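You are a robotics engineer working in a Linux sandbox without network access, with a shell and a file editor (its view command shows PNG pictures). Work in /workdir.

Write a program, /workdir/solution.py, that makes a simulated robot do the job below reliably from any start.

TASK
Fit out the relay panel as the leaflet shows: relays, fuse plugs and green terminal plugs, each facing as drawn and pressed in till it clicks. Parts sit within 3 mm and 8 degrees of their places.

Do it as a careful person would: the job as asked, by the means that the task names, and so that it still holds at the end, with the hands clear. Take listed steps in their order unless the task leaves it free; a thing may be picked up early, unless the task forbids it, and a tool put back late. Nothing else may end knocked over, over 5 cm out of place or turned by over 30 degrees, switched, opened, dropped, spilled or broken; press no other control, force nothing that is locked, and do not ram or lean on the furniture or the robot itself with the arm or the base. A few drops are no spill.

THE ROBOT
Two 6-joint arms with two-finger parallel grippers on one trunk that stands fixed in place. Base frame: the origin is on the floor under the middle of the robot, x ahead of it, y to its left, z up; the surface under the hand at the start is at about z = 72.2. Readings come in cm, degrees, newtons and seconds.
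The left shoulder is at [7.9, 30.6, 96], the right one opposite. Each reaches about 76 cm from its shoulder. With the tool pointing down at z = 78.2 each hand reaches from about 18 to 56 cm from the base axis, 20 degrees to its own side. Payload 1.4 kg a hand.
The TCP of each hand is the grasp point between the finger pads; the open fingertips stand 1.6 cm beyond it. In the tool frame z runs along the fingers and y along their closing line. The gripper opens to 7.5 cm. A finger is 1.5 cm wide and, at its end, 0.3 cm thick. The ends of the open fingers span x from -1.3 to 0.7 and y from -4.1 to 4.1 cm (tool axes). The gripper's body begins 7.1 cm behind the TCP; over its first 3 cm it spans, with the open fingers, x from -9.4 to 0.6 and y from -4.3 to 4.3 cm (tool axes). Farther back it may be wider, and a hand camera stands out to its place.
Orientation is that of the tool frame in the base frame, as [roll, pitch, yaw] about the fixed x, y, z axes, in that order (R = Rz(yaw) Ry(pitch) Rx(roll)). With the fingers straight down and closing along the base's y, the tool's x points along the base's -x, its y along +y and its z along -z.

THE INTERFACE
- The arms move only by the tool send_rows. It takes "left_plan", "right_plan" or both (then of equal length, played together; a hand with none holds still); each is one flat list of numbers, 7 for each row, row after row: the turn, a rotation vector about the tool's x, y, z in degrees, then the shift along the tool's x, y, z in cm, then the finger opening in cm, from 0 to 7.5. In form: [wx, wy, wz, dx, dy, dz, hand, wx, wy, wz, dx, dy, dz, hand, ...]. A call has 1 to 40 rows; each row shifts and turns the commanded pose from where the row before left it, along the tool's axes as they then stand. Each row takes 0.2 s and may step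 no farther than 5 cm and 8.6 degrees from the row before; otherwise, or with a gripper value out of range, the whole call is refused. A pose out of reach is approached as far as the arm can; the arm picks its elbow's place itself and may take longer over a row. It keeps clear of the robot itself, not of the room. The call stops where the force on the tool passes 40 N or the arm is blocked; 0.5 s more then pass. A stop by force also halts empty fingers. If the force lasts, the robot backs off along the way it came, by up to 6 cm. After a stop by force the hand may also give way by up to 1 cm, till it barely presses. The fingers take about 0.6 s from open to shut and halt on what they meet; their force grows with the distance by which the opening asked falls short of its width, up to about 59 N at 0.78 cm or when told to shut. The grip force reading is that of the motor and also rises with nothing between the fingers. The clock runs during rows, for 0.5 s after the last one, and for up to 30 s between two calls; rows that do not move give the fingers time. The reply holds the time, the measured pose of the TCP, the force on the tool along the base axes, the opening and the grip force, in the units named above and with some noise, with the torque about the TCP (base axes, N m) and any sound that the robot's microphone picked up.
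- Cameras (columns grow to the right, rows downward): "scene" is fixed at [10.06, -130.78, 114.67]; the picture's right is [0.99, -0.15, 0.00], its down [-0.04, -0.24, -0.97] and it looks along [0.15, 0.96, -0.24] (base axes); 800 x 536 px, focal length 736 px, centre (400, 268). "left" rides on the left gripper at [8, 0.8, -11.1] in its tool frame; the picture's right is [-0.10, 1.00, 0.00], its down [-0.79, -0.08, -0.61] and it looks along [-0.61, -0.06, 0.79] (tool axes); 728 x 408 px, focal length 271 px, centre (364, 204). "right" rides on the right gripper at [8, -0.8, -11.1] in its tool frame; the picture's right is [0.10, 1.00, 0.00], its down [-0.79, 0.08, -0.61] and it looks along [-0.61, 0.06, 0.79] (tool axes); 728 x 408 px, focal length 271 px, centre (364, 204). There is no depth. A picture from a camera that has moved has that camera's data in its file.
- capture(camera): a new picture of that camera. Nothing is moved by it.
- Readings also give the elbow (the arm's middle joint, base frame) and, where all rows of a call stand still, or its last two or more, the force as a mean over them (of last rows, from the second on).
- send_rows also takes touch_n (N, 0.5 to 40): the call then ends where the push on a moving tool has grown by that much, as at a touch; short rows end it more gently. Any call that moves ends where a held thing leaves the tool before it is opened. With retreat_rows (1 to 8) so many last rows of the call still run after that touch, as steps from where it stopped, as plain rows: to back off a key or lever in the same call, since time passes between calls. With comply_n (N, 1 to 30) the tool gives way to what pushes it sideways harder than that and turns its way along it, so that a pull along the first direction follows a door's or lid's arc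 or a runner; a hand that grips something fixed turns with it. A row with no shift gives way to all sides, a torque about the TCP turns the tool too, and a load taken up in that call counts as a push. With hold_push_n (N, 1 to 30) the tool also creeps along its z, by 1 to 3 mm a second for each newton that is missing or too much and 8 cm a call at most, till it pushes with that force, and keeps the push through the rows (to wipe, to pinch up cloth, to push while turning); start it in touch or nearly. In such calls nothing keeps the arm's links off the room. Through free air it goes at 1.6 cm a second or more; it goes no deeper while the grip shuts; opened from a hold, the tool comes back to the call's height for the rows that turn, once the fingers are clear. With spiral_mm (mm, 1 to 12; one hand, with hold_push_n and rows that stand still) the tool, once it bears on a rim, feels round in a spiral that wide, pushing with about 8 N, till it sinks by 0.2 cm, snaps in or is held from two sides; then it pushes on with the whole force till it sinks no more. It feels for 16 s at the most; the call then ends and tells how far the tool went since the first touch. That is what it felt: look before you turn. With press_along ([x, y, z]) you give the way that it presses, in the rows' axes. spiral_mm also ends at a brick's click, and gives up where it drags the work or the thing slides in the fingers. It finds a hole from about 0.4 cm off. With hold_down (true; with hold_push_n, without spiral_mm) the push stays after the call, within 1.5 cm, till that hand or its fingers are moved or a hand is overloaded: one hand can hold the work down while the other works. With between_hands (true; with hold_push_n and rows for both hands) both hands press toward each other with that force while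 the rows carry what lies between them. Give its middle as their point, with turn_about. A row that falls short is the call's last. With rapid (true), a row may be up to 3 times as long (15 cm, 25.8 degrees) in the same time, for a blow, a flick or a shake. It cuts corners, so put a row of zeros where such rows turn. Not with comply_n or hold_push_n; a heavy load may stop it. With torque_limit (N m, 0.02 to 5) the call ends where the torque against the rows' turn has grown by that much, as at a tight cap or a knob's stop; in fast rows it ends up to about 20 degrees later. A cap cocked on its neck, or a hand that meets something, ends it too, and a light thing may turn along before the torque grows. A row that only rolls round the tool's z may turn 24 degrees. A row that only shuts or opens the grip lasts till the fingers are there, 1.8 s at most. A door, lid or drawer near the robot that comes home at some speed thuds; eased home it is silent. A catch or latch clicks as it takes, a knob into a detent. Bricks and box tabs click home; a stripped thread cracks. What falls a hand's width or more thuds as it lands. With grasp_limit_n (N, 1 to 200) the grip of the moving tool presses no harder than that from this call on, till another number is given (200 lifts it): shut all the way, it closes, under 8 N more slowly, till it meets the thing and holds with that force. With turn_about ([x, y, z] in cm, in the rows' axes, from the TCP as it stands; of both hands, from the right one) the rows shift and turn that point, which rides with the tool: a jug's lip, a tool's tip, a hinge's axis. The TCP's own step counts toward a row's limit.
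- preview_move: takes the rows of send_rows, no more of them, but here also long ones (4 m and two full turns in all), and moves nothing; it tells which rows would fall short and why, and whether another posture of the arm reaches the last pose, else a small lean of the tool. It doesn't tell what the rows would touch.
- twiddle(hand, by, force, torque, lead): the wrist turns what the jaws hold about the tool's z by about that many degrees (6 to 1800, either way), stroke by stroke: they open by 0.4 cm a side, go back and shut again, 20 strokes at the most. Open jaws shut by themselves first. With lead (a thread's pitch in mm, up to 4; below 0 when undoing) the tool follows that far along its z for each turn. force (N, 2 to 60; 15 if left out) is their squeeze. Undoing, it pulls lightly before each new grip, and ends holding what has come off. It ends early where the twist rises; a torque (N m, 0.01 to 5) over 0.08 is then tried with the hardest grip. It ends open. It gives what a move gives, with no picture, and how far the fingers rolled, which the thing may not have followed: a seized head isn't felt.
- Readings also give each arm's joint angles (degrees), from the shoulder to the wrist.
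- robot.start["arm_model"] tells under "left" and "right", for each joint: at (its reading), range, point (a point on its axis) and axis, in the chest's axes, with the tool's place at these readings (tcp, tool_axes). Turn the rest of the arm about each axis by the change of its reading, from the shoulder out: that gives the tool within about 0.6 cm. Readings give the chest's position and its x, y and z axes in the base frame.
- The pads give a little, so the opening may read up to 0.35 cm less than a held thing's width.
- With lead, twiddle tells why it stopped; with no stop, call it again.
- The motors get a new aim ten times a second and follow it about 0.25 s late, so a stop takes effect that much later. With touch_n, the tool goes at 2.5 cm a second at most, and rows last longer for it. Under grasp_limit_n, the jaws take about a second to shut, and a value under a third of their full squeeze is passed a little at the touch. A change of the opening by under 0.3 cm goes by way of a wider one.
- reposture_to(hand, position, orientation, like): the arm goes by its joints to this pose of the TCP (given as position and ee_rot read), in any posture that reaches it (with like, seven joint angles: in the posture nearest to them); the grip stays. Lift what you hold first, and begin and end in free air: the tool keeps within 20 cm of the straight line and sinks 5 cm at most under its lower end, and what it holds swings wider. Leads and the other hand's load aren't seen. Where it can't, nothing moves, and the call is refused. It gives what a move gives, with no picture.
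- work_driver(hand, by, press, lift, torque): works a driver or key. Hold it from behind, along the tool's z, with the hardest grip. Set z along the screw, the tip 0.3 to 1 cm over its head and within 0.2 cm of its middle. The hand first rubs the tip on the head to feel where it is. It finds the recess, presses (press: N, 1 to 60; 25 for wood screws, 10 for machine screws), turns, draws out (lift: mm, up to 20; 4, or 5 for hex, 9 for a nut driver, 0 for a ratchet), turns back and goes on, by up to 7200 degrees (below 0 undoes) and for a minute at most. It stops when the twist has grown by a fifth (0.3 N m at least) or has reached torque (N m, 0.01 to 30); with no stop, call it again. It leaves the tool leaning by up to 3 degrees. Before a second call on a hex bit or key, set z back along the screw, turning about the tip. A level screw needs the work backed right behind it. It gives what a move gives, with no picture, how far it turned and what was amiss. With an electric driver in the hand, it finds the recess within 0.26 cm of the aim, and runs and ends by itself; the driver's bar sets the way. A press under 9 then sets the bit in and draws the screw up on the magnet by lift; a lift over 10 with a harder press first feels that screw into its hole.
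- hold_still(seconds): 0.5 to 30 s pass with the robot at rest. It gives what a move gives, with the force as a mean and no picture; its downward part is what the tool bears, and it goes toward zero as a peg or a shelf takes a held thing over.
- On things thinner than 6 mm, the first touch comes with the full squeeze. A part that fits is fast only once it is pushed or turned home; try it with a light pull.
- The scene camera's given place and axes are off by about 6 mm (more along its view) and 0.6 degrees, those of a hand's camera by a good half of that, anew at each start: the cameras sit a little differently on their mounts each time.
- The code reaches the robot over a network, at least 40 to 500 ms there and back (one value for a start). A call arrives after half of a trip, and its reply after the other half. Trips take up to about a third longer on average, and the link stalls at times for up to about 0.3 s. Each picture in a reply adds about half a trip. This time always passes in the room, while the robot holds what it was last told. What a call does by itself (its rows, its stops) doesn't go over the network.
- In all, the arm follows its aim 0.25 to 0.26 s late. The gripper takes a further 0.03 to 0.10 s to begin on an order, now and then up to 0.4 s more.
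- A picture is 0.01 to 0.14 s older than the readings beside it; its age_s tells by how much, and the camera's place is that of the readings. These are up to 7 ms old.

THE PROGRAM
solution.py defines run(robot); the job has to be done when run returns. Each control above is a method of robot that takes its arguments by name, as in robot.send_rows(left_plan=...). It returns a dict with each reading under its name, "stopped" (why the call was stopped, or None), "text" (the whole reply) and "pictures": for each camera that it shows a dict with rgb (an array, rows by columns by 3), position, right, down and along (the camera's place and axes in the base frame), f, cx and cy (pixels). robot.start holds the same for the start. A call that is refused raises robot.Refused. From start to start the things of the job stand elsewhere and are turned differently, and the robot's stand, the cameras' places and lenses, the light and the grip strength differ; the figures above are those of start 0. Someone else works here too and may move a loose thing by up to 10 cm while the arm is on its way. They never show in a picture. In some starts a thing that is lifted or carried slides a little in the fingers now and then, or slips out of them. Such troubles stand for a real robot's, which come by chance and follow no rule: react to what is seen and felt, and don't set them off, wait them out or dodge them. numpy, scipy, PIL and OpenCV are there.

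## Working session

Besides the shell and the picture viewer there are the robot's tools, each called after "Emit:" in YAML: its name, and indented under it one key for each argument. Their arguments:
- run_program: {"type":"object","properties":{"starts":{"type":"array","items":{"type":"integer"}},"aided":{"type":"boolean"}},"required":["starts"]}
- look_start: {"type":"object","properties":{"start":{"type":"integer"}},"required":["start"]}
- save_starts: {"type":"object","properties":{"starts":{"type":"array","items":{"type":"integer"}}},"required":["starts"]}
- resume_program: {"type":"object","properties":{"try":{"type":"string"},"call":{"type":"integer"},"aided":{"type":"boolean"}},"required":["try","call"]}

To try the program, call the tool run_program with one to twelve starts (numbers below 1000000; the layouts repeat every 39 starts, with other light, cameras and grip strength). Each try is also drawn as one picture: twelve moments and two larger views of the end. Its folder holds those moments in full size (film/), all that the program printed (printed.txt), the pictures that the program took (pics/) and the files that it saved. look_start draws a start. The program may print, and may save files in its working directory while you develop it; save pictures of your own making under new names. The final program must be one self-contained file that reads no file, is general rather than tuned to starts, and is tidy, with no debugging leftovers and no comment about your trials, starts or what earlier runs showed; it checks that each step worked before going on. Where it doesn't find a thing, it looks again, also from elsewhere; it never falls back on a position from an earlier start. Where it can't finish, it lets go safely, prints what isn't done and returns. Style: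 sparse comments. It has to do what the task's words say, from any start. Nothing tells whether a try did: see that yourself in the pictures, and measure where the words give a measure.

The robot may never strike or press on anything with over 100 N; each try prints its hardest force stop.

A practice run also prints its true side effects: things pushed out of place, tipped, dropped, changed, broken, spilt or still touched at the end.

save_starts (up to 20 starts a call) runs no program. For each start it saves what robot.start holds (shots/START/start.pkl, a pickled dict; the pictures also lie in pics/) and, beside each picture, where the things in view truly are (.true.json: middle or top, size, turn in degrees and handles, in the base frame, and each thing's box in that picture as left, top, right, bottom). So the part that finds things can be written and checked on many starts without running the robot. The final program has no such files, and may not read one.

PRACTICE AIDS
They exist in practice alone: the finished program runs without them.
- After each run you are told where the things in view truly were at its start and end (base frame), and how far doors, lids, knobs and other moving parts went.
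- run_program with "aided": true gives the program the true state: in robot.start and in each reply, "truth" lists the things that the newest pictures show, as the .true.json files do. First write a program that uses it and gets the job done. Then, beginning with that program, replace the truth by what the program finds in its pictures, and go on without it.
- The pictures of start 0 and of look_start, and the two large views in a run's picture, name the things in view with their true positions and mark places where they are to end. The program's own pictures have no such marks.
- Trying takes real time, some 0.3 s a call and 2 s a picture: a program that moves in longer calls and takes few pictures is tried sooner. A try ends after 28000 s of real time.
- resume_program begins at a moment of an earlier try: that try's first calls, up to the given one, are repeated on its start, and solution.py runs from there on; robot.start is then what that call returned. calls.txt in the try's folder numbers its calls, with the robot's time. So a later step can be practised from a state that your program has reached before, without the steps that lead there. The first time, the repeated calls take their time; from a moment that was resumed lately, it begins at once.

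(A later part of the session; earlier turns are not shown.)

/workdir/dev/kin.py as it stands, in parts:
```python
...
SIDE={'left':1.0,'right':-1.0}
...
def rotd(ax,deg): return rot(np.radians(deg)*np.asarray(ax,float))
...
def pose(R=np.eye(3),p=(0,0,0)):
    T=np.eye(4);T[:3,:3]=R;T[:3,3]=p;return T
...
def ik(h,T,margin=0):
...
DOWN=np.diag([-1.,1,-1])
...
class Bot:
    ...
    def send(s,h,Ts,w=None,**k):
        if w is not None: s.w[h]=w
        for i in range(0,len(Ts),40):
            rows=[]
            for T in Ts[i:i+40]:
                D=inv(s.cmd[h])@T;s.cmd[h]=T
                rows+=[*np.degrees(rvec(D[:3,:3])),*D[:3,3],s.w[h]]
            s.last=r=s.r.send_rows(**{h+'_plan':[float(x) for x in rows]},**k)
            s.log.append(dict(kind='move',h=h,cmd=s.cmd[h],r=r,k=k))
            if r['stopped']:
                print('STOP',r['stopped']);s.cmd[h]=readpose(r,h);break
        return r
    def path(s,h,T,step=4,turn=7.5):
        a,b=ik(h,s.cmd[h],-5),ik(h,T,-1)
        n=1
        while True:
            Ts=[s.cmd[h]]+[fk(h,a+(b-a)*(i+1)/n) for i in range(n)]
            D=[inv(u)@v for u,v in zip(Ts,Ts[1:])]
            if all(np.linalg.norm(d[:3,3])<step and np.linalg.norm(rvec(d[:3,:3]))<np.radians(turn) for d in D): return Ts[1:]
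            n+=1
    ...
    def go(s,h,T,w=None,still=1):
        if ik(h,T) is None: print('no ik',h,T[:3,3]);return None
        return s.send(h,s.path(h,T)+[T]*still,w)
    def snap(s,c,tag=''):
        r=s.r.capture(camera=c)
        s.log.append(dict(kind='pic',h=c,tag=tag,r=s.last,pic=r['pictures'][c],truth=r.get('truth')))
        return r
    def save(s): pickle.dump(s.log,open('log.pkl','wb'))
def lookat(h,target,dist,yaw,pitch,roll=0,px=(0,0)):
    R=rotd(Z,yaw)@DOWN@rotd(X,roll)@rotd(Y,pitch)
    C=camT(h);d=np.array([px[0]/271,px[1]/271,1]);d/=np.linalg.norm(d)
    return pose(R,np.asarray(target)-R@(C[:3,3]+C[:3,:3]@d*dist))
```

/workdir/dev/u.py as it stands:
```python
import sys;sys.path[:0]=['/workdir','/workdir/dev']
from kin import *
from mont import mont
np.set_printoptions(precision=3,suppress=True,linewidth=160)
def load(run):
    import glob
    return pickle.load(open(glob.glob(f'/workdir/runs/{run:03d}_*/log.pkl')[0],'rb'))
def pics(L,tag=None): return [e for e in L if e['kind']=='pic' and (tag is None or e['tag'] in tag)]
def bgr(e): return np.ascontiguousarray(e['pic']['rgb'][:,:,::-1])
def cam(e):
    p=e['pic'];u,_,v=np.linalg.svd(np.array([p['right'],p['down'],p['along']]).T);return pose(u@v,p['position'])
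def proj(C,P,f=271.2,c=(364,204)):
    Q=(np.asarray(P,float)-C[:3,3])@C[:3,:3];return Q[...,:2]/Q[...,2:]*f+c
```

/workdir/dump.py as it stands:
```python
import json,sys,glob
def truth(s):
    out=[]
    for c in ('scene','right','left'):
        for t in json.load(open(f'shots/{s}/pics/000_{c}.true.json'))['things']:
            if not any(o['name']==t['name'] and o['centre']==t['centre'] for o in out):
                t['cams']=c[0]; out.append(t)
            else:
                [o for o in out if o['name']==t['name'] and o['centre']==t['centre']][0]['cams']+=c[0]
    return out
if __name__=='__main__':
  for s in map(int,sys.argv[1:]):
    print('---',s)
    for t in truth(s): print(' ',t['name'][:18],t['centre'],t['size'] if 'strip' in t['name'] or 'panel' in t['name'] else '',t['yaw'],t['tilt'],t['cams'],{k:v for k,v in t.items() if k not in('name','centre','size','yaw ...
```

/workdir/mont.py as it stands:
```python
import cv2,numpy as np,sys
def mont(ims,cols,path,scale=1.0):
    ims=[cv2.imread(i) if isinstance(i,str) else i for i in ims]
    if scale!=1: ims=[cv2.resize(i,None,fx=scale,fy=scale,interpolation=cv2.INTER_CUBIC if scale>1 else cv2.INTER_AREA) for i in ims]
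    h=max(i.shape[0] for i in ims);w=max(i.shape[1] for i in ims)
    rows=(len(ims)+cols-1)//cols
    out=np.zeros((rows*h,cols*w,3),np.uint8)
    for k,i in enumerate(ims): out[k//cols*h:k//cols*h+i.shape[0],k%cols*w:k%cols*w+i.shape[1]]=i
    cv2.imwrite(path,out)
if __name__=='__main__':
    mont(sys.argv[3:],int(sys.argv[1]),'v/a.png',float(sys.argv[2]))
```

View /workdir/v/a.png

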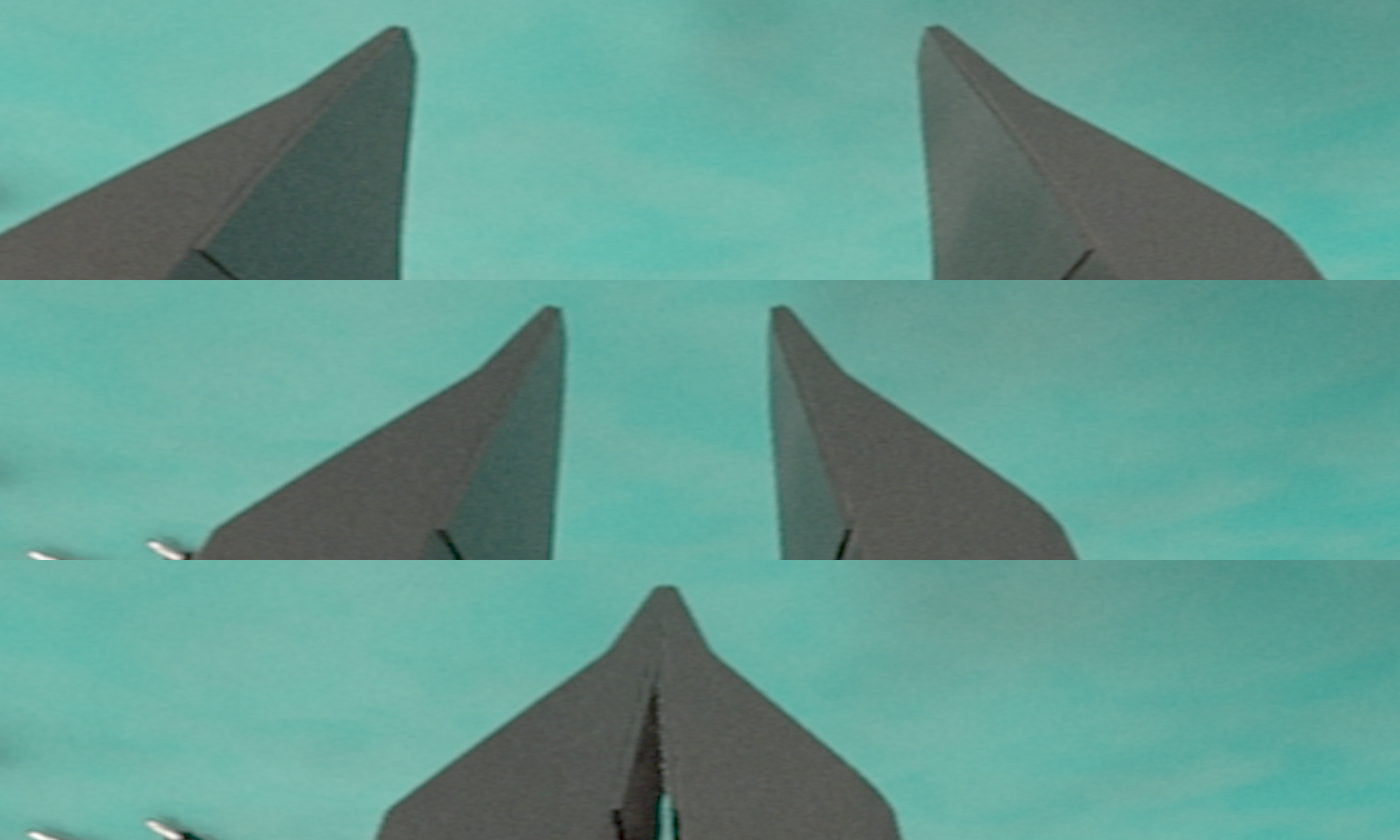

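```bash
cd /workdir
python3 - <<'E'
import sys,json;sys.path.insert(0,'dev')
from u import *
ims=[];st={}
cen=dict(orange=25,blue=222,purple=278,red=0,yellow=50,three=115,four=115,five=115)
for s in range(39):
    d=pickle.load(open(f'shots/{s}/start.pkl','rb'))
    for c in ('left','right'):
        a=d['pictures'][c]['rgb'];hsv=cv2.cvtColor(a.astype(np.float32)/255,cv2.COLOR_RGB2HSV)
        m=(abs(hsv[...,0]-170)<25)&(hsv[...,1]>.3);st.setdefault('mat',[]).append(np.r_[np.percentile(hsv[m][:,0],[3,50,97]),np.percentile(hsv[m][:,1],[10,50]),np.median(hsv[m][:,2])])
        for t in json.load(open(f'shots/{s}/pics/000_{c}.true.json'))['things']:
            k=t['name'].split()[0];b=t.get('box')
            if 'strip' in t['name']:k='pink';cen[k]=355
            if k in cen and b:
                r=hsv[max(b[1],0):max(0,b[3]),max(b[0],0):max(0,b[2])].reshape(-1,3).copy();r[:,0]=(r[:,0]-cen[k]+180)%360-180
                m=(abs(r[:,0])<25)&(r[:,1]>.15)&(r[:,2]>.2)
                if m.sum()>150 and m.mean()>.3: st.setdefault(k if cen[k]!=115 else 'green',[]).append(np.r_[np.percentile(r[m,0],[10,50,90])+cen[k],np.percentile(r[m,1],[10,50]),np.median(r[m,2])])
    t=[t for t in json.load(open(f'shots/{s}/pics/000_scene.true.json'))['things'] if 'panel' in t['name']][0]['centre']
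    p=d['pictures']['scene'];u,v=proj(cam({'pic':p}),[t[0]+16,t[1]-5,80],p['f'],(400,268)).astype(int)
    a=cv2.copyMakeBorder(p['rgb'][:,:,::-1],200,200,200,200,0);ims.append(a[v+100:v+300,u+70:u+330])
for k,v in st.items():print(k,len(v),np.min(v,0).round(2),np.median(v,0).round(2),np.max(v,0).round(2))
mont(ims[7:],7,'v/a.png')
E
```

```text
mat 78 [156.56 163.74 167.34   0.47   0.6    0.38] [171.03 173.7  175.11   0.59   0.68   0.57] [178.67 180.68 187.06   0.68   0.79   0.71]
orange 115 [16.13 21.37 25.88  0.17  0.3   0.4 ] [23.53 26.21 30.43  0.34  0.69  0.64] [27.74 33.06 46.87  0.63  0.88  0.98]
blue 104 [200.53 207.89 215.71   0.18   0.36   0.35] [208.2  218.77 225.77   0.41   0.69   0.63] [223.01 226.96 239.09   0.76   0.9    0.93]
pink 164 [330.   331.76 333.19   0.15   0.17   0.63] [348.72 350.4  352.16   0.22   0.25   0.93] [367.16 370.59 373.47   0.31   0.33   1.  ]
purple 46 [253.95 259.62 264.29   0.17   0.21   0.33] [258.92 267.56 275.15   0.3    0.52   0.54] [270.61 282.63 290.     0.51   0.61   0.92]
yellow 50 [37.71 46.86 51.54  0.15  0.17  0.77] [55.82 58.09 63.75  0.41  0.54  0.93] [60.   62.61 71.68  0.57  0.84  1.  ]
green 137 [104.35 106.15 121.6    0.2    0.3    0.53] [116.49 118.11 132.05   0.4    0.44   0.85] [129.4  133.42 137.44   0.49   0.54   1.  ]
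red 49 [-0.95  1.22  2.63  0.22  0.3   0.54] [2.82 3.97 7.7  0.36 0.58 0.9 ] [ 7.39  9.61 20.77  0.56  0.86  1.  ]
```

View /workdir/v/a.png

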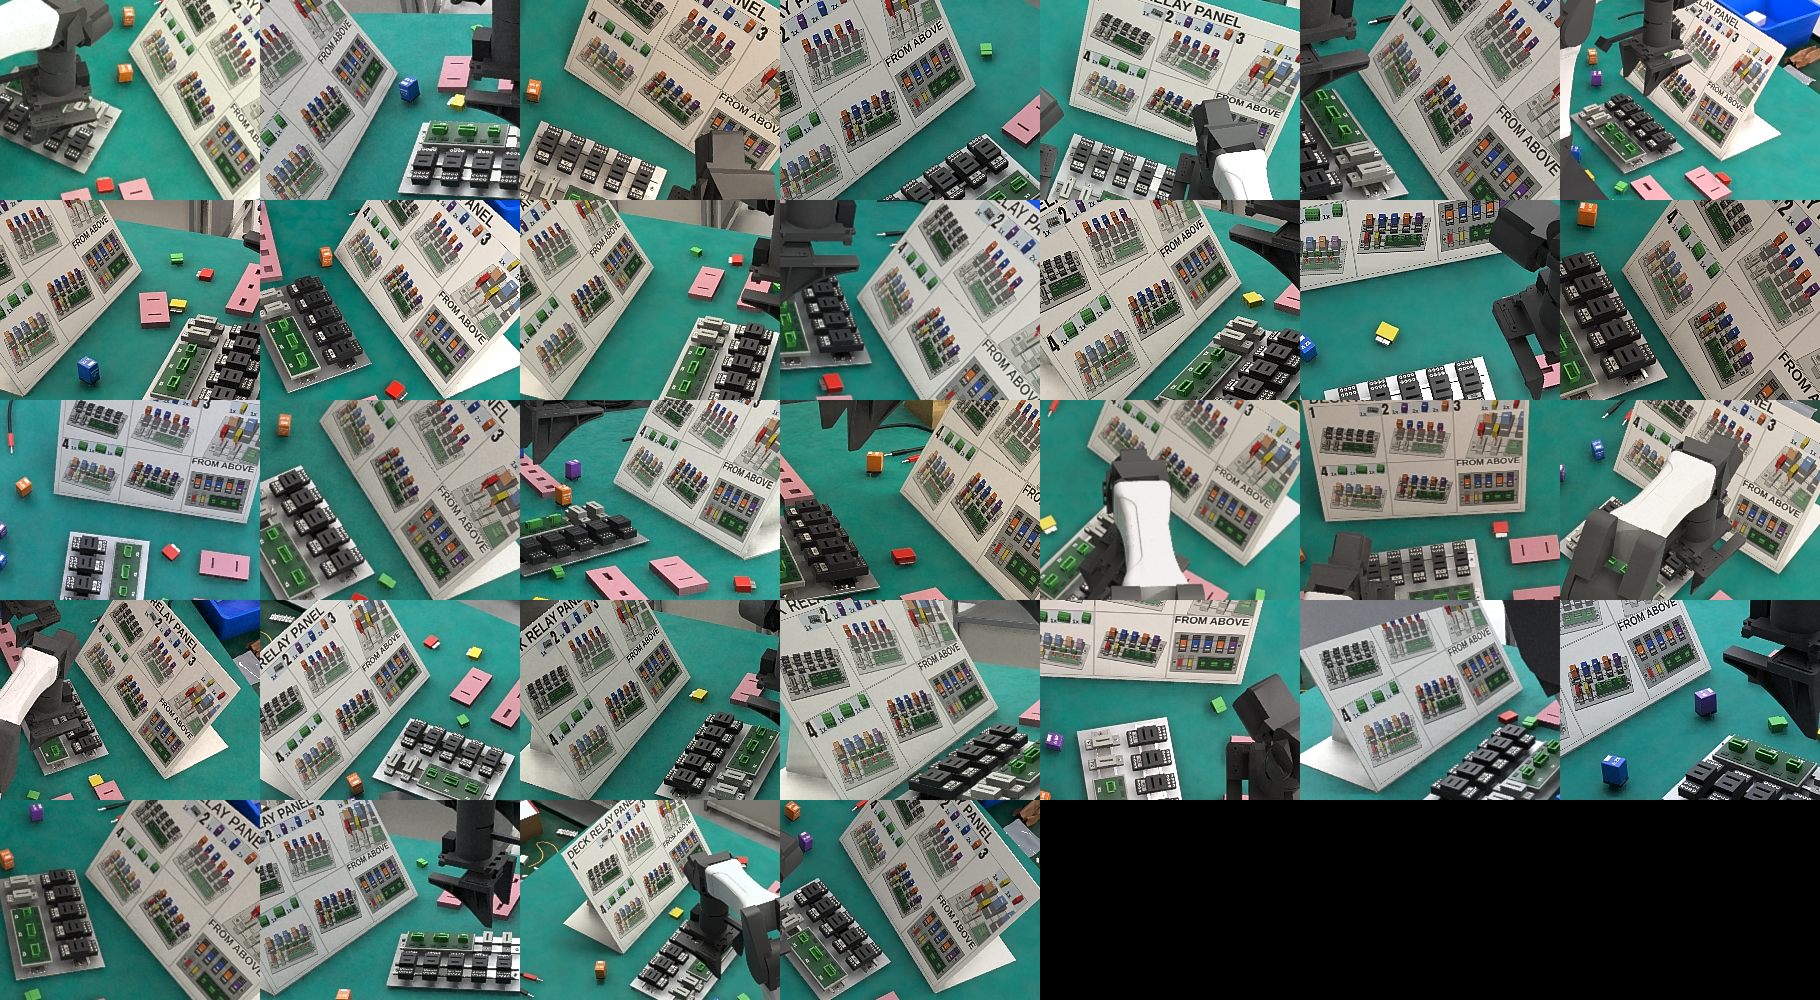

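```bash
cd /workdir; cat > dev/e3.py <<'E'
def run(robot):
    b=Bot(robot)
    tr=robot.start['truth'];rng=np.random.default_rng(int(tr[0]['centre'][0]*10))
    pan=[t for t in tr if 'panel' in t['name']][0]['centre']
    def P(h,x,y,z,yaw,pitch): s=SIDE[h];return pose(rotd(Z,s*yaw)@DOWN@rotd(Y,pitch),(x,s*y,z))
    for h in SIDE: b.go(h,P(h,25,36,97,-10,0))
    for h in SIDE:
        for k in ((25,36,97,-10,0),(26,10,97,-20,0),(40,18,98,15,-12),(46,32,94,-80,-12)):
            if b.go(h,P(h,*k),still=2): b.snap(h,'survey')
        for t in tr:
            p=np.array(t['centre'])
            if not t['name'].endswith(('relay','e plug','l plug')) or p[1]*SIDE[h]<0: continue
            y0=np.degrees(np.arctan2(p[1]-30*SIDE[h],p[0]-6));n=0
            for i in range(200):
                T=lookat(h,p,(22,17)[n],y0+rng.uniform(-90,90),rng.uniform(-35,10),px=(0,-65))
                if T[2,3]<78.5 or ik(h,T,5) is None or ik(h,T)[2]<-1.05 or (T@[8,0,-11,1])[0]<17: continue
                if T[2,3]<81 and any(np.hypot(*(T[:2,3]-o['centre'][:2]))<(17 if 'panel' in o['name'] else 7) for o in tr if 'relay' in o['name']): continue
                f=T@[-11,0,-8,1]
                if f[0]>pan[0]+15 and abs(f[1]-pan[1]+5)<30: continue
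                U=T.copy();U[2,3]=max(84,U[2,3]);V=b.cmd[h].copy();V[2,3]=max(84,V[2,3])
                if ik(h,U,1) is None: continue
                if ik(h,V) is not None:b.go(h,V,still=0)
                b.go(h,U,still=0);b.go(h,T,still=2);b.snap(h,t['name']);b.log[-1]['target']=t;n+=1
                if n==2:break
        V=b.cmd[h].copy();V[2,3]+=5
        if ik(h,V) is not None:b.go(h,V,still=0)
        b.go(h,P(h,25,36,97,-10,0))
    b.save()
    print('\n'*50+' '*2000)
E
sed -i "s/if r\['stopped'\]:/if r['stopped'] or 'out of reach' in r['text']:/" dev/kin.py
cat dev/kin.py dev/e3.py > solution.py
```

```text
(no output)
```

Emit:
run_program:
  starts: [1,2,13,27,33,7]
  aided: true

```text
start 1: the program ran to its end; ended at 104 s after 62 calls; force stops 0; side effects: none; picture: runs/006_start1/film.png
truly, at the start (base frame, cm): relay panel middle [61.3, 3.4, 74.2], turned -94.0 degrees; orange relay middle [47.7, 6.7, 74.4], turned 130.0 degrees; blue relay middle [51.4, 45.7, 75.1], turned -89.0 degrees; blue relay middle [64.7, 28.0, 74.4], turned -94.0 degrees; orange relay middle [42.0, 6.3, 74.4], turned -143.0 degrees; purple relay middle [42.9, 18.4, 74.4], turned 149.0 degrees; red fuse plug middle [65.0, -35.7, 72.8], turned 124.0 degrees; yellow fuse plug middle [41.9, -2.7, 72.8], turned 22.0 degrees; three way terminal plug middle [41.7, -18.8, 73.0], turned 107.0 degrees; five way terminal plug middle [68.9, -28.8, 73.0], turned -95.0 degrees; four way terminal plug middle [47.2, -22.6, 73.0], turned 22.0 degrees; relay strip middle [51.6, 35.3, 72.9], turned -89.0 degrees; plug strip middle [52.5, -24.5, 72.9], turned -90.0 degrees
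truly, at the end (base frame, cm): relay panel middle [61.3, 3.4, 74.2], turned -94.0 degrees; orange relay middle [47.7, 6.7, 74.4], turned 130.0 degrees; blue relay middle [51.4, 45.7, 75.1], turned -89.0 degrees; blue relay middle [64.7, 28.0, 74.4], turned -94.0 degrees; orange relay middle [42.0, 6.3, 74.4], turned -143.0 degrees; purple relay middle [42.9, 18.4, 74.4], turned 149.0 degrees; red fuse plug middle [65.0, -35.7, 72.8], turned 124.0 degrees; yellow fuse plug middle [41.9, -2.7, 72.8], turned 22.0 degrees; three way terminal plug middle [41.7, -18.8, 73.0], turned 107.0 degrees; five way terminal plug middle [68.9, -28.8, 73.0], turned -95.0 degrees; four way terminal plug middle [47.2, -22.6, 73.0], turned 22.0 degrees; relay strip middle [51.6, 35.3, 72.9], turned -89.0 degrees; plug strip middle [52.5, -24.5, 72.9], turned -90.0 degrees

start 2: the program crashed; ended at 0 s after 1 calls; force stops 0; side effects: none; picture: runs/006_start2/film.png
truly, at the start (base frame, cm): relay panel middle [40.5, 7.4, 74.2], turned -92.0 degrees; orange relay middle [45.0, 30.3, 73.6], turned -106.0 degrees; blue relay middle [41.0, 48.4, 75.1], turned -99.0 degrees; blue relay middle [25.4, 1.7, 74.4], turned 142.0 degrees; orange relay middle [49.1, 28.5, 74.4], turned 111.0 degrees; purple relay middle [27.4, 12.1, 74.4], turned 173.0 degrees; red fuse plug middle [20.8, -14.0, 72.8], turned -148.0 degrees; yellow fuse plug middle [52.0, -29.6, 72.8], turned 40.0 degrees; three way terminal plug middle [51.5, -9.9, 73.0], turned 159.0 degrees; five way terminal plug middle [26.1, 8.5, 73.0], turned -162.0 degrees; four way terminal plug middle [40.1, -7.7, 73.0], turned -102.0 degrees; plug strip middle [32.5, -19.5, 72.9], turned -90.0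 degrees; fuse strip middle [43.5, -16.5, 72.9], turned -90.0 degrees; relay strip middle [39.4, 38.1, 72.9], turned -99.0 degrees; leaflet middle [66.5, 3.7, 85.5], turned -81.0 degrees
truly, at the end (base frame, cm): relay panel middle [40.5, 7.4, 74.2], turned -92.0 degrees; orange relay middle [45.0, 30.3, 73.6], turned -106.0 degrees; blue relay middle [41.0, 48.4, 75.1], turned -99.0 degrees; blue relay middle [25.4, 1.7, 74.4], turned 142.0 degrees; orange relay middle [49.1, 28.5, 74.4], turned 111.0 degrees; purple relay middle [27.4, 12.1, 74.4], turned 173.0 degrees; red fuse plug middle [20.8, -14.0, 72.8], turned -148.0 degrees; yellow fuse plug middle [52.0, -29.6, 72.8], turned 40.0 degrees; three way terminal plug middle [51.5, -9.9, 73.0], turned 159.0 degrees; five way terminal plug middle [26.1, 8.5, 73.0], turned -162.0 degrees; four way terminal plug middle [40.1, -7.7, 73.0], turned -102.0 degrees; plug strip middle [32.5, -19.5, 72.9], turned -90.0 degrees; fuse strip middle [43.5, -16.5, 72.9], turned -90.0 degrees; relay strip middle [39.4, 38.1, 72.9], turned -99.0 degrees; leaflet middle [66.5, 3.7, 85.5], turned -81.0 degrees
Traceback (most recent call last):
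  File "solution.py", line 90, in run
    for h in SIDE: b.go(h,P(h,25,36,97,-10,0))
                   ~~~~^^^^^^^^^^^^^^^^^^^^^^^
  File "solution.py", line 75, in go
    return s.send(h,s.path(h,T)+[T]*still,w)
           ~~~~~~^^^^^^^^^^^^^^^^^^^^^^^^^^^
  File "solution.py", line 56, in send
    s.last=r=s.r.send_rows(**{h+'_plan':[float(x) for x in rows]},**k)
             ~~~~~~~~~~~~~^^^^^^^^^^^^^^^^^^^^^^^^^^^^^^^^^^^^^^^^^^^^
Refused: 7.51 is not a number from 0 to 7.5

start 13: the program ran to its end; ended at 79 s after 58 calls; force stops 0; side effects: none; picture: runs/006_start13/film.png
truly, at the start (base frame, cm): relay panel middle [38.9, -9.3, 74.2], turned -89.0 degrees; blue relay middle [23.0, 32.1, 75.1], turned -67.0 degrees; blue relay middle [23.1, -12.3, 74.4], turned -131.0 degrees; orange relay middle [47.3, 21.5, 74.4], turned -21.0 degrees; purple relay middle [43.0, 11.8, 74.4], turned 60.0 degrees; red fuse plug middle [48.6, -34.6, 73.3], turned -177.0 degrees; yellow fuse plug middle [22.2, -18.7, 72.8], turned 2.0 degrees; three way terminal plug middle [45.4, -43.8, 73.0], turned 143.0 degrees; five way terminal plug middle [22.5, -29.9, 73.0], turned 178.0 degrees; four way terminal plug middle [27.4, -25.7, 73.0], turned 115.0 degrees; plug strip middle [32.5, -34.5, 72.9], turned -90.0 degrees; fuse strip middle [45.0, -34.2, 72.9], turned -87.0 degrees; relay strip middle [27.1, 22.6, 72.9], turned -67.0 degrees; leaflet middle [61.7, -7.4, 85.5], turned -88.0 degrees
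truly, at the end (base frame, cm): relay panel middle [38.9, -9.3, 74.2], turned -89.0 degrees; orange relay middle [21.0, 0.0, 74.4], turned 62.0 degrees; blue relay middle [23.0, 32.1, 75.1], turned -67.0 degrees; blue relay middle [23.1, -12.3, 74.4], turned -131.0 degrees; orange relay middle [47.3, 21.5, 74.4], turned -21.0 degrees; purple relay middle [43.0, 11.8, 74.4], turned 60.0 degrees; red fuse plug middle [48.6, -34.6, 73.3], turned -177.0 degrees; yellow fuse plug middle [22.2, -18.7, 72.8], turned 2.0 degrees; three way terminal plug middle [45.4, -43.8, 73.0], turned 143.0 degrees; five way terminal plug middle [22.5, -29.9, 73.0], turned 178.0 degrees; four way terminal plug middle [27.4, -25.7, 73.0], turned 115.0 degrees; plug strip middle [32.5, -34.5, 72.9], turned -90.0 degrees; relay strip middle [27.1, 22.6, 72.9], turned -67.0 degrees; fuse strip middle [45.0, -34.2, 72.9], turned -87.0 degrees

start 27: the program crashed; ended at 0 s after 1 calls; force stops 0; side effects: none; picture: runs/006_start27/film.png
truly, at the start (base frame, cm): relay panel middle [40.0, -3.1, 74.2], turned -88.0 degrees; orange relay middle [19.6, 26.5, 74.4], turned -139.0 degrees; blue relay middle [34.9, 39.1, 75.1], turned -94.0 degrees; blue relay middle [53.8, 20.0, 74.4], turned -26.0 degrees; orange relay middle [27.0, 10.6, 74.4], turned 5.0 degrees; purple relay middle [43.6, 21.7, 74.4], turned 35.0 degrees; red fuse plug middle [52.0, -34.6, 72.8], turned -159.0 degrees; yellow fuse plug middle [24.5, -36.1, 72.8], turned 54.0 degrees; three way terminal plug middle [50.9, -42.8, 73.0], turned 115.0 degrees; five way terminal plug middle [38.8, -29.0, 73.1], turned 65.0 degrees; four way terminal plug middle [25.4, -29.6, 73.0], turned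 22.0 degrees; plug strip middle [32.5, -29.5, 72.9], turned -90.0 degrees; fuse strip middle [43.5, -26.5, 72.9], turned -90.0 degrees; relay strip middle [34.2, 28.7, 72.9], turned -94.0 degrees; leaflet middle [64.7, -5.3, 85.5], turned -85.0 degrees; banana plug middle [64.9, 27.4, 72.6], turned -175.0 degrees
truly, at the end (base frame, cm): relay panel middle [40.0, -3.1, 74.2], turned -88.0 degrees; orange relay middle [19.6, 26.5, 74.4], turned -139.0 degrees; blue relay middle [34.9, 39.1, 75.1], turned -94.0 degrees; blue relay middle [53.8, 20.0, 74.4], turned -26.0 degrees; orange relay middle [27.0, 10.6, 74.4], turned 5.0 degrees; purple relay middle [43.6, 21.7, 74.4], turned 35.0 degrees; red fuse plug middle [52.0, -34.6, 72.8], turned -159.0 degrees; yellow fuse plug middle [24.5, -36.1, 72.8], turned 54.0 degrees; three way terminal plug middle [50.9, -42.8, 73.0], turned 115.0 degrees; five way terminal plug middle [38.8, -29.0, 73.1], turned 65.0 degrees; four way terminal plug middle [25.4, -29.6, 73.0], turned 22.0 degrees; plug strip middle [32.5, -29.5, 72.9], turned -90.0 degrees; fuse strip middle [43.5, -26.5, 72.9], turned -90.0 degrees; relay strip middle [34.2, 28.7, 72.9], turned -94.0 degrees; leaflet middle [64.7, -5.3, 85.5], turned -85.0 degrees; banana plug middle [64.9, 27.4, 72.6], turned -175.0 degrees
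Traceback (most recent call last):
  File "solution.py", line 90, in run
    for h in SIDE: b.go(h,P(h,25,36,97,-10,0))
                   ~~~~^^^^^^^^^^^^^^^^^^^^^^^
  File "solution.py", line 75, in go
    return s.send(h,s.path(h,T)+[T]*still,w)
           ~~~~~~^^^^^^^^^^^^^^^^^^^^^^^^^^^
  File "solution.py", line 56, in send
    s.last=r=s.r.send_rows(**{h+'_plan':[float(x) for x in rows]},**k)
             ~~~~~~~~~~~~~^^^^^^^^^^^^^^^^^^^^^^^^^^^^^^^^^^^^^^^^^^^^
Refused: 7.51 is not a number from 0 to 7.5

start 33: the program ran to its end; ended at 97 s after 62 calls; force stops 0; side effects: none; picture: runs/006_start33/film.png
truly, at the start (base frame, cm): relay panel middle [49.9, -3.3, 74.2], turned -87.0 degrees; orange relay middle [31.7, 11.5, 74.4], turned -97.0 degrees; blue relay middle [45.4, 40.1, 75.1], turned -91.0 degrees; blue relay middle [36.8, 0.7, 74.4], turned -14.0 degrees; orange relay middle [54.7, 15.7, 74.4], turned -53.0 degrees; purple relay middle [61.6, 20.3, 74.4], turned -52.0 degrees; red fuse plug middle [61.1, -20.4, 72.8], turned 165.0 degrees; yellow fuse plug middle [29.8, -35.4, 72.8], turned -79.0 degrees; three way terminal plug middle [33.2, -5.8, 73.0], turned 117.0 degrees; five way terminal plug middle [45.6, -19.5, 73.5], turned -72.0 degrees; four way terminal plug middle [55.9, -20.0, 73.0], turned 4.0 degrees; plug strip middle [42.5, -29.5, 72.9], turned -90.0 degrees; fuse strip middle [53.5, -26.5, 72.9], turned -90.0 degrees; relay strip middle [45.3, 29.7, 72.9], turned -91.0 degrees; leaflet middle [74.9, -11.3, 85.5], turned -91.0 degrees
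truly, at the end (base frame, cm): relay panel middle [49.9, -3.3, 74.2], turned -87.0 degrees; orange relay middle [31.7, 11.5, 74.4], turned -97.0 degrees; blue relay middle [45.4, 40.1, 75.1], turned -91.0 degrees; blue relay middle [36.8, 0.7, 74.4], turned -14.0 degrees; orange relay middle [54.7, 15.7, 74.4], turned -53.0 degrees; purple relay middle [61.6, 20.3, 74.4], turned -52.0 degrees; red fuse plug middle [61.1, -20.4, 72.8], turned 165.0 degrees; yellow fuse plug middle [29.8, -35.4, 72.8], turned -79.0 degrees; three way terminal plug middle [33.2, -5.8, 73.0], turned 117.0 degrees; five way terminal plug middle [45.6, -19.5, 73.5], turned -72.0 degrees; four way terminal plug middle [55.9, -20.0, 73.0], turned 4.0 degrees; plug strip middle [42.5, -29.5, 72.9], turned -90.0 degrees; relay strip middle [45.3, 29.7, 72.9], turned -91.0 degrees; fuse strip middle [53.5, -26.5, 72.9], turned -90.0 degrees

start 7: the program ran to its end; ended at 91 s after 54 calls; force stops 0; side effects: none; picture: runs/006_start7/film.png
truly, at the start (base frame, cm): relay panel middle [37.1, 2.4, 74.2], turned 137.0 degrees; orange relay middle [55.1, 7.9, 74.4], turned 84.0 degrees; blue relay middle [42.0, 41.9, 75.1], turned -90.0 degrees; blue relay middle [48.8, 23.3, 74.4], turned 30.0 degrees; orange relay middle [61.0, 23.3, 74.4], turned -11.0 degrees; purple relay middle [32.4, 30.6, 74.4], turned -149.0 degrees; red fuse plug middle [43.5, -15.5, 72.8], turned -95.0 degrees; yellow fuse plug middle [49.5, -32.6, 72.8], turned 87.0 degrees; three way terminal plug middle [24.7, -33.5, 73.0], turned -61.0 degrees; five way terminal plug middle [43.4, -36.2, 73.0], turned 159.0 degrees; four way terminal plug middle [26.6, -23.3, 73.0], turned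 -33.0 degrees; plug strip middle [37.5, -24.5, 72.9], turned -90.0 degrees; fuse strip middle [48.5, -21.5, 72.9], turned -90.0 degrees; relay strip middle [42.0, 31.5, 72.9], turned -90.0 degrees; leaflet middle [70.9, -4.1, 85.5], turned -82.0 degrees
truly, at the end (base frame, cm): relay panel middle [37.1, 2.4, 74.2], turned 137.0 degrees; orange relay middle [55.1, 7.9, 74.4], turned 84.0 degrees; blue relay middle [42.0, 41.9, 75.1], turned -90.0 degrees; blue relay middle [48.8, 23.3, 74.4], turned 30.0 degrees; orange relay middle [61.0, 23.3, 74.4], turned -11.0 degrees; purple relay middle [32.4, 30.6, 74.4], turned -149.0 degrees; yellow fuse plug middle [49.5, -32.6, 72.8], turned 87.0 degrees; three way terminal plug middle [24.7, -33.5, 73.0], turned -61.0 degrees; five way terminal plug middle [43.4, -36.2, 73.0], turned 159.0 degrees; four way terminal plug middle [26.6, -23.3, 73.0], turned -33.0 degrees; plug strip middle [37.5, -24.5, 72.9], turned -90.0 degrees; relay strip middle [42.0, 31.5, 72.9], turned -90.0 degrees; fuse strip middle [48.5, -21.5, 72.9], turned -90.0 degrees
STOP None
```

```bash
cd /workdir && ls -R . | grep -v shots | head -80 && cat dev/kin.py
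```

```text
.:
dev
dump.py
maps.py
mont.py
pics
runs
solution.py
start0
v

./dev:
al.py
ba.py
camp.pkl
camp2.pkl
e1.py
e2.py
e3.py
edge.py
kerr.py
kin.py
orth.py
sfm.pkl
sfm.py
u.py

./pics:

./runs:
003_start0
004_start0
005_start0
006_start1
006_start13
006_start2
006_start27
006_start33
006_start7

./runs/003_start0:
calls.txt
film
film.png
pics
printed.txt
solution.py

./runs/003_start0/film:
00_0s.png
01_6s.png
02_12s.png
03_17s.png
04_23s.png
05_29s.png
06_40s.png
07_46s.png
08_52s.png
09_61s.png
10_67s.png
11_71s.png

./runs/003_start0/pics:
000_left.json
000_left.png
000_right.json
000_right.png
000_scene.json
000_scene.png
078_right.json
078_right.png
081_right.json
081_right.png
083_right.json
083_right.png
085_right.json
085_right.png

./runs/004_start0:
import numpy as np, cv2, pickle, time
from scipy.spatial.transform import Rotation as Rot
SIDE={'left':1.0,'right':-1.0}
def rot(v): return cv2.Rodrigues(np.asarray(v,float))[0]
def rotd(ax,deg): return rot(np.radians(deg)*np.asarray(ax,float))
def rvec(R): return Rot.from_matrix(R).as_rotvec()
def pose(R=np.eye(3),p=(0,0,0)):
    T=np.eye(4);T[:3,:3]=R;T[:3,3]=p;return T
def inv(T): return pose(T[:3,:3].T,-T[:3,:3].T@T[:3,3])
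X,Y,Z=np.eye(3)
LINKS=np.array([[0,0,0],[2,0,0],[0,0,26.4],[24.5,0,6],[7.4,0,0],[0,0,0.]])
AXES=np.array([Z,Y,Y,Y,Z,X])
FLANGE=pose(np.array([[0,0,1.],[0,1,0],[-1,0,0]]),(16.625,0,-4.4))
LO=np.radians([-140,-88,-76,-88,-88,-118]);HI=np.radians([140,118,85,88,88,118])
def base(h): return np.array([6,30*SIDE[h],96.])
def frames(h,q):
    T=pose(p=base(h));out=[]
    for l,a,x in zip(LINKS,AXES,q):
        T=T@pose(rot(a*x),l);out.append(T)
    return out+[T@FLANGE]
def fk(h,q): return frames(h,q)[-1]
def ik(h,T,margin=0):
    R=T[:3,:3];w=T[:3,3]-4.4*R[:,0]-16.625*R[:,2]-base(h)
    q1=np.arctan2(w[1],w[0]);M=rot(-Z*q1)@R@FLANGE[:3,:3].T
    q5=np.arcsin(np.clip(M[1,0],-1,1));ph=np.arctan2(-M[2,0],M[0,0]);q6=np.arctan2(-M[1,2],M[1,1])
    a=np.hypot(w[0],w[1])-2-7.4*np.cos(ph);b=w[2]+7.4*np.sin(ph)
    l1,l2=26.4,np.hypot(24.5,6)
    c=(a*a+b*b-l1*l1-l2*l2)/(2*l1*l2)
    if abs(c)>1: return None
    e=np.arccos(c);q2=np.arctan2(a,b)-np.arctan2(l2*np.sin(e),l1+l2*c)
    q3=e-np.arctan2(24.5,6)
    q=np.array([q1,q2,q3,ph-q2-q3,q5,q6])
    m=np.radians(margin)
    return q if np.all(q>LO+m) and np.all(q<HI-m) else None
def readpose(r,h): return pose(Rot.from_euler('xyz',r[h+'_ee_rot'],degrees=True).as_matrix(),r[h+'_position'])
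def readq(r,h):
    a=r[h+'_joint angles'];s=-SIDE[h]
    return np.radians([s*a[0],a[1],a[3]-90,a[4],-s*(a[5]-90),s*a[6]])
DOWN=np.diag([-1.,1,-1])
def camT(h):
    s=-SIDE[h]
    R=np.array([[.1*s,.995,0],[-.79,.079*s,-.608],[-.605,.0605*s,.794]]).T
    u,_,v=np.linalg.svd(R)
    return pose(u@v,(8,-.8*s,-11.1))
class Bot:
    def __init__(s,robot):
        s.r=robot;s.last=robot.start;s.log=[]
        s.cmd={h:readpose(s.last,h) for h in SIDE};s.w={h:s.last[h+'_width'] for h in SIDE}
    def send(s,h,Ts,w=None,**k):
        if w is not None: s.w[h]=w
        for i in range(0,len(Ts),40):
            rows=[]
            for T in Ts[i:i+40]:
                D=inv(s.cmd[h])@T;s.cmd[h]=T
                rows+=[*np.degrees(rvec(D[:3,:3])),*D[:3,3],s.w[h]]
            s.last=r=s.r.send_rows(**{h+'_plan':[float(x) for x in rows]},**k)
            s.log.append(dict(kind='move',h=h,cmd=s.cmd[h],r=r,k=k))
            if r['stopped'] or 'out of reach' in r['text']:
                print('STOP',r['stopped']);s.cmd[h]=readpose(r,h);break
        return r
    def path(s,h,T,step=4,turn=7.5):
        a,b=ik(h,s.cmd[h],-5),ik(h,T,-1)
        n=1
        while True:
            Ts=[s.cmd[h]]+[fk(h,a+(b-a)*(i+1)/n) for i in range(n)]
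            D=[inv(u)@v for u,v in zip(Ts,Ts[1:])]
            if all(np.linalg.norm(d[:3,3])<step and np.linalg.norm(rvec(d[:3,:3]))<np.radians(turn) for d in D): return Ts[1:]
            n+=1
    def line(s,h,T,step=2,turn=6):
        A=s.cmd[h];w=rvec(A[:3,:3].T@T[:3,:3]);d=T[:3,3]-A[:3,3]
        n=int(max(np.linalg.norm(d)/step,np.degrees(np.linalg.norm(w))/turn))+1
        return [pose(A[:3,:3]@rot(w*i/n),A[:3,3]+d*i/n) for i in range(1,n+1)]
    def go(s,h,T,w=None,still=1):
        if ik(h,T) is None: print('no ik',h,T[:3,3]);return None
        return s.send(h,s.path(h,T)+[T]*still,w)
    def snap(s,c,tag=''):
        r=s.r.capture(camera=c)
        s.log.append(dict(kind='pic',h=c,tag=tag,r=s.last,pic=r['pictures'][c],truth=r.get('truth')))
        return r
    def save(s): pickle.dump(s.log,open('log.pkl','wb'))
def lookat(h,target,dist,yaw,pitch,roll=0,px=(0,0)):
    R=rotd(Z,yaw)@DOWN@rotd(X,roll)@rotd(Y,pitch)
    C=camT(h);d=np.array([px[0]/271,px[1]/271,1]);d/=np.linalg.norm(d)
    return pose(R,np.asarray(target)-R@(C[:3,3]+C[:3,:3]@d*dist))
```

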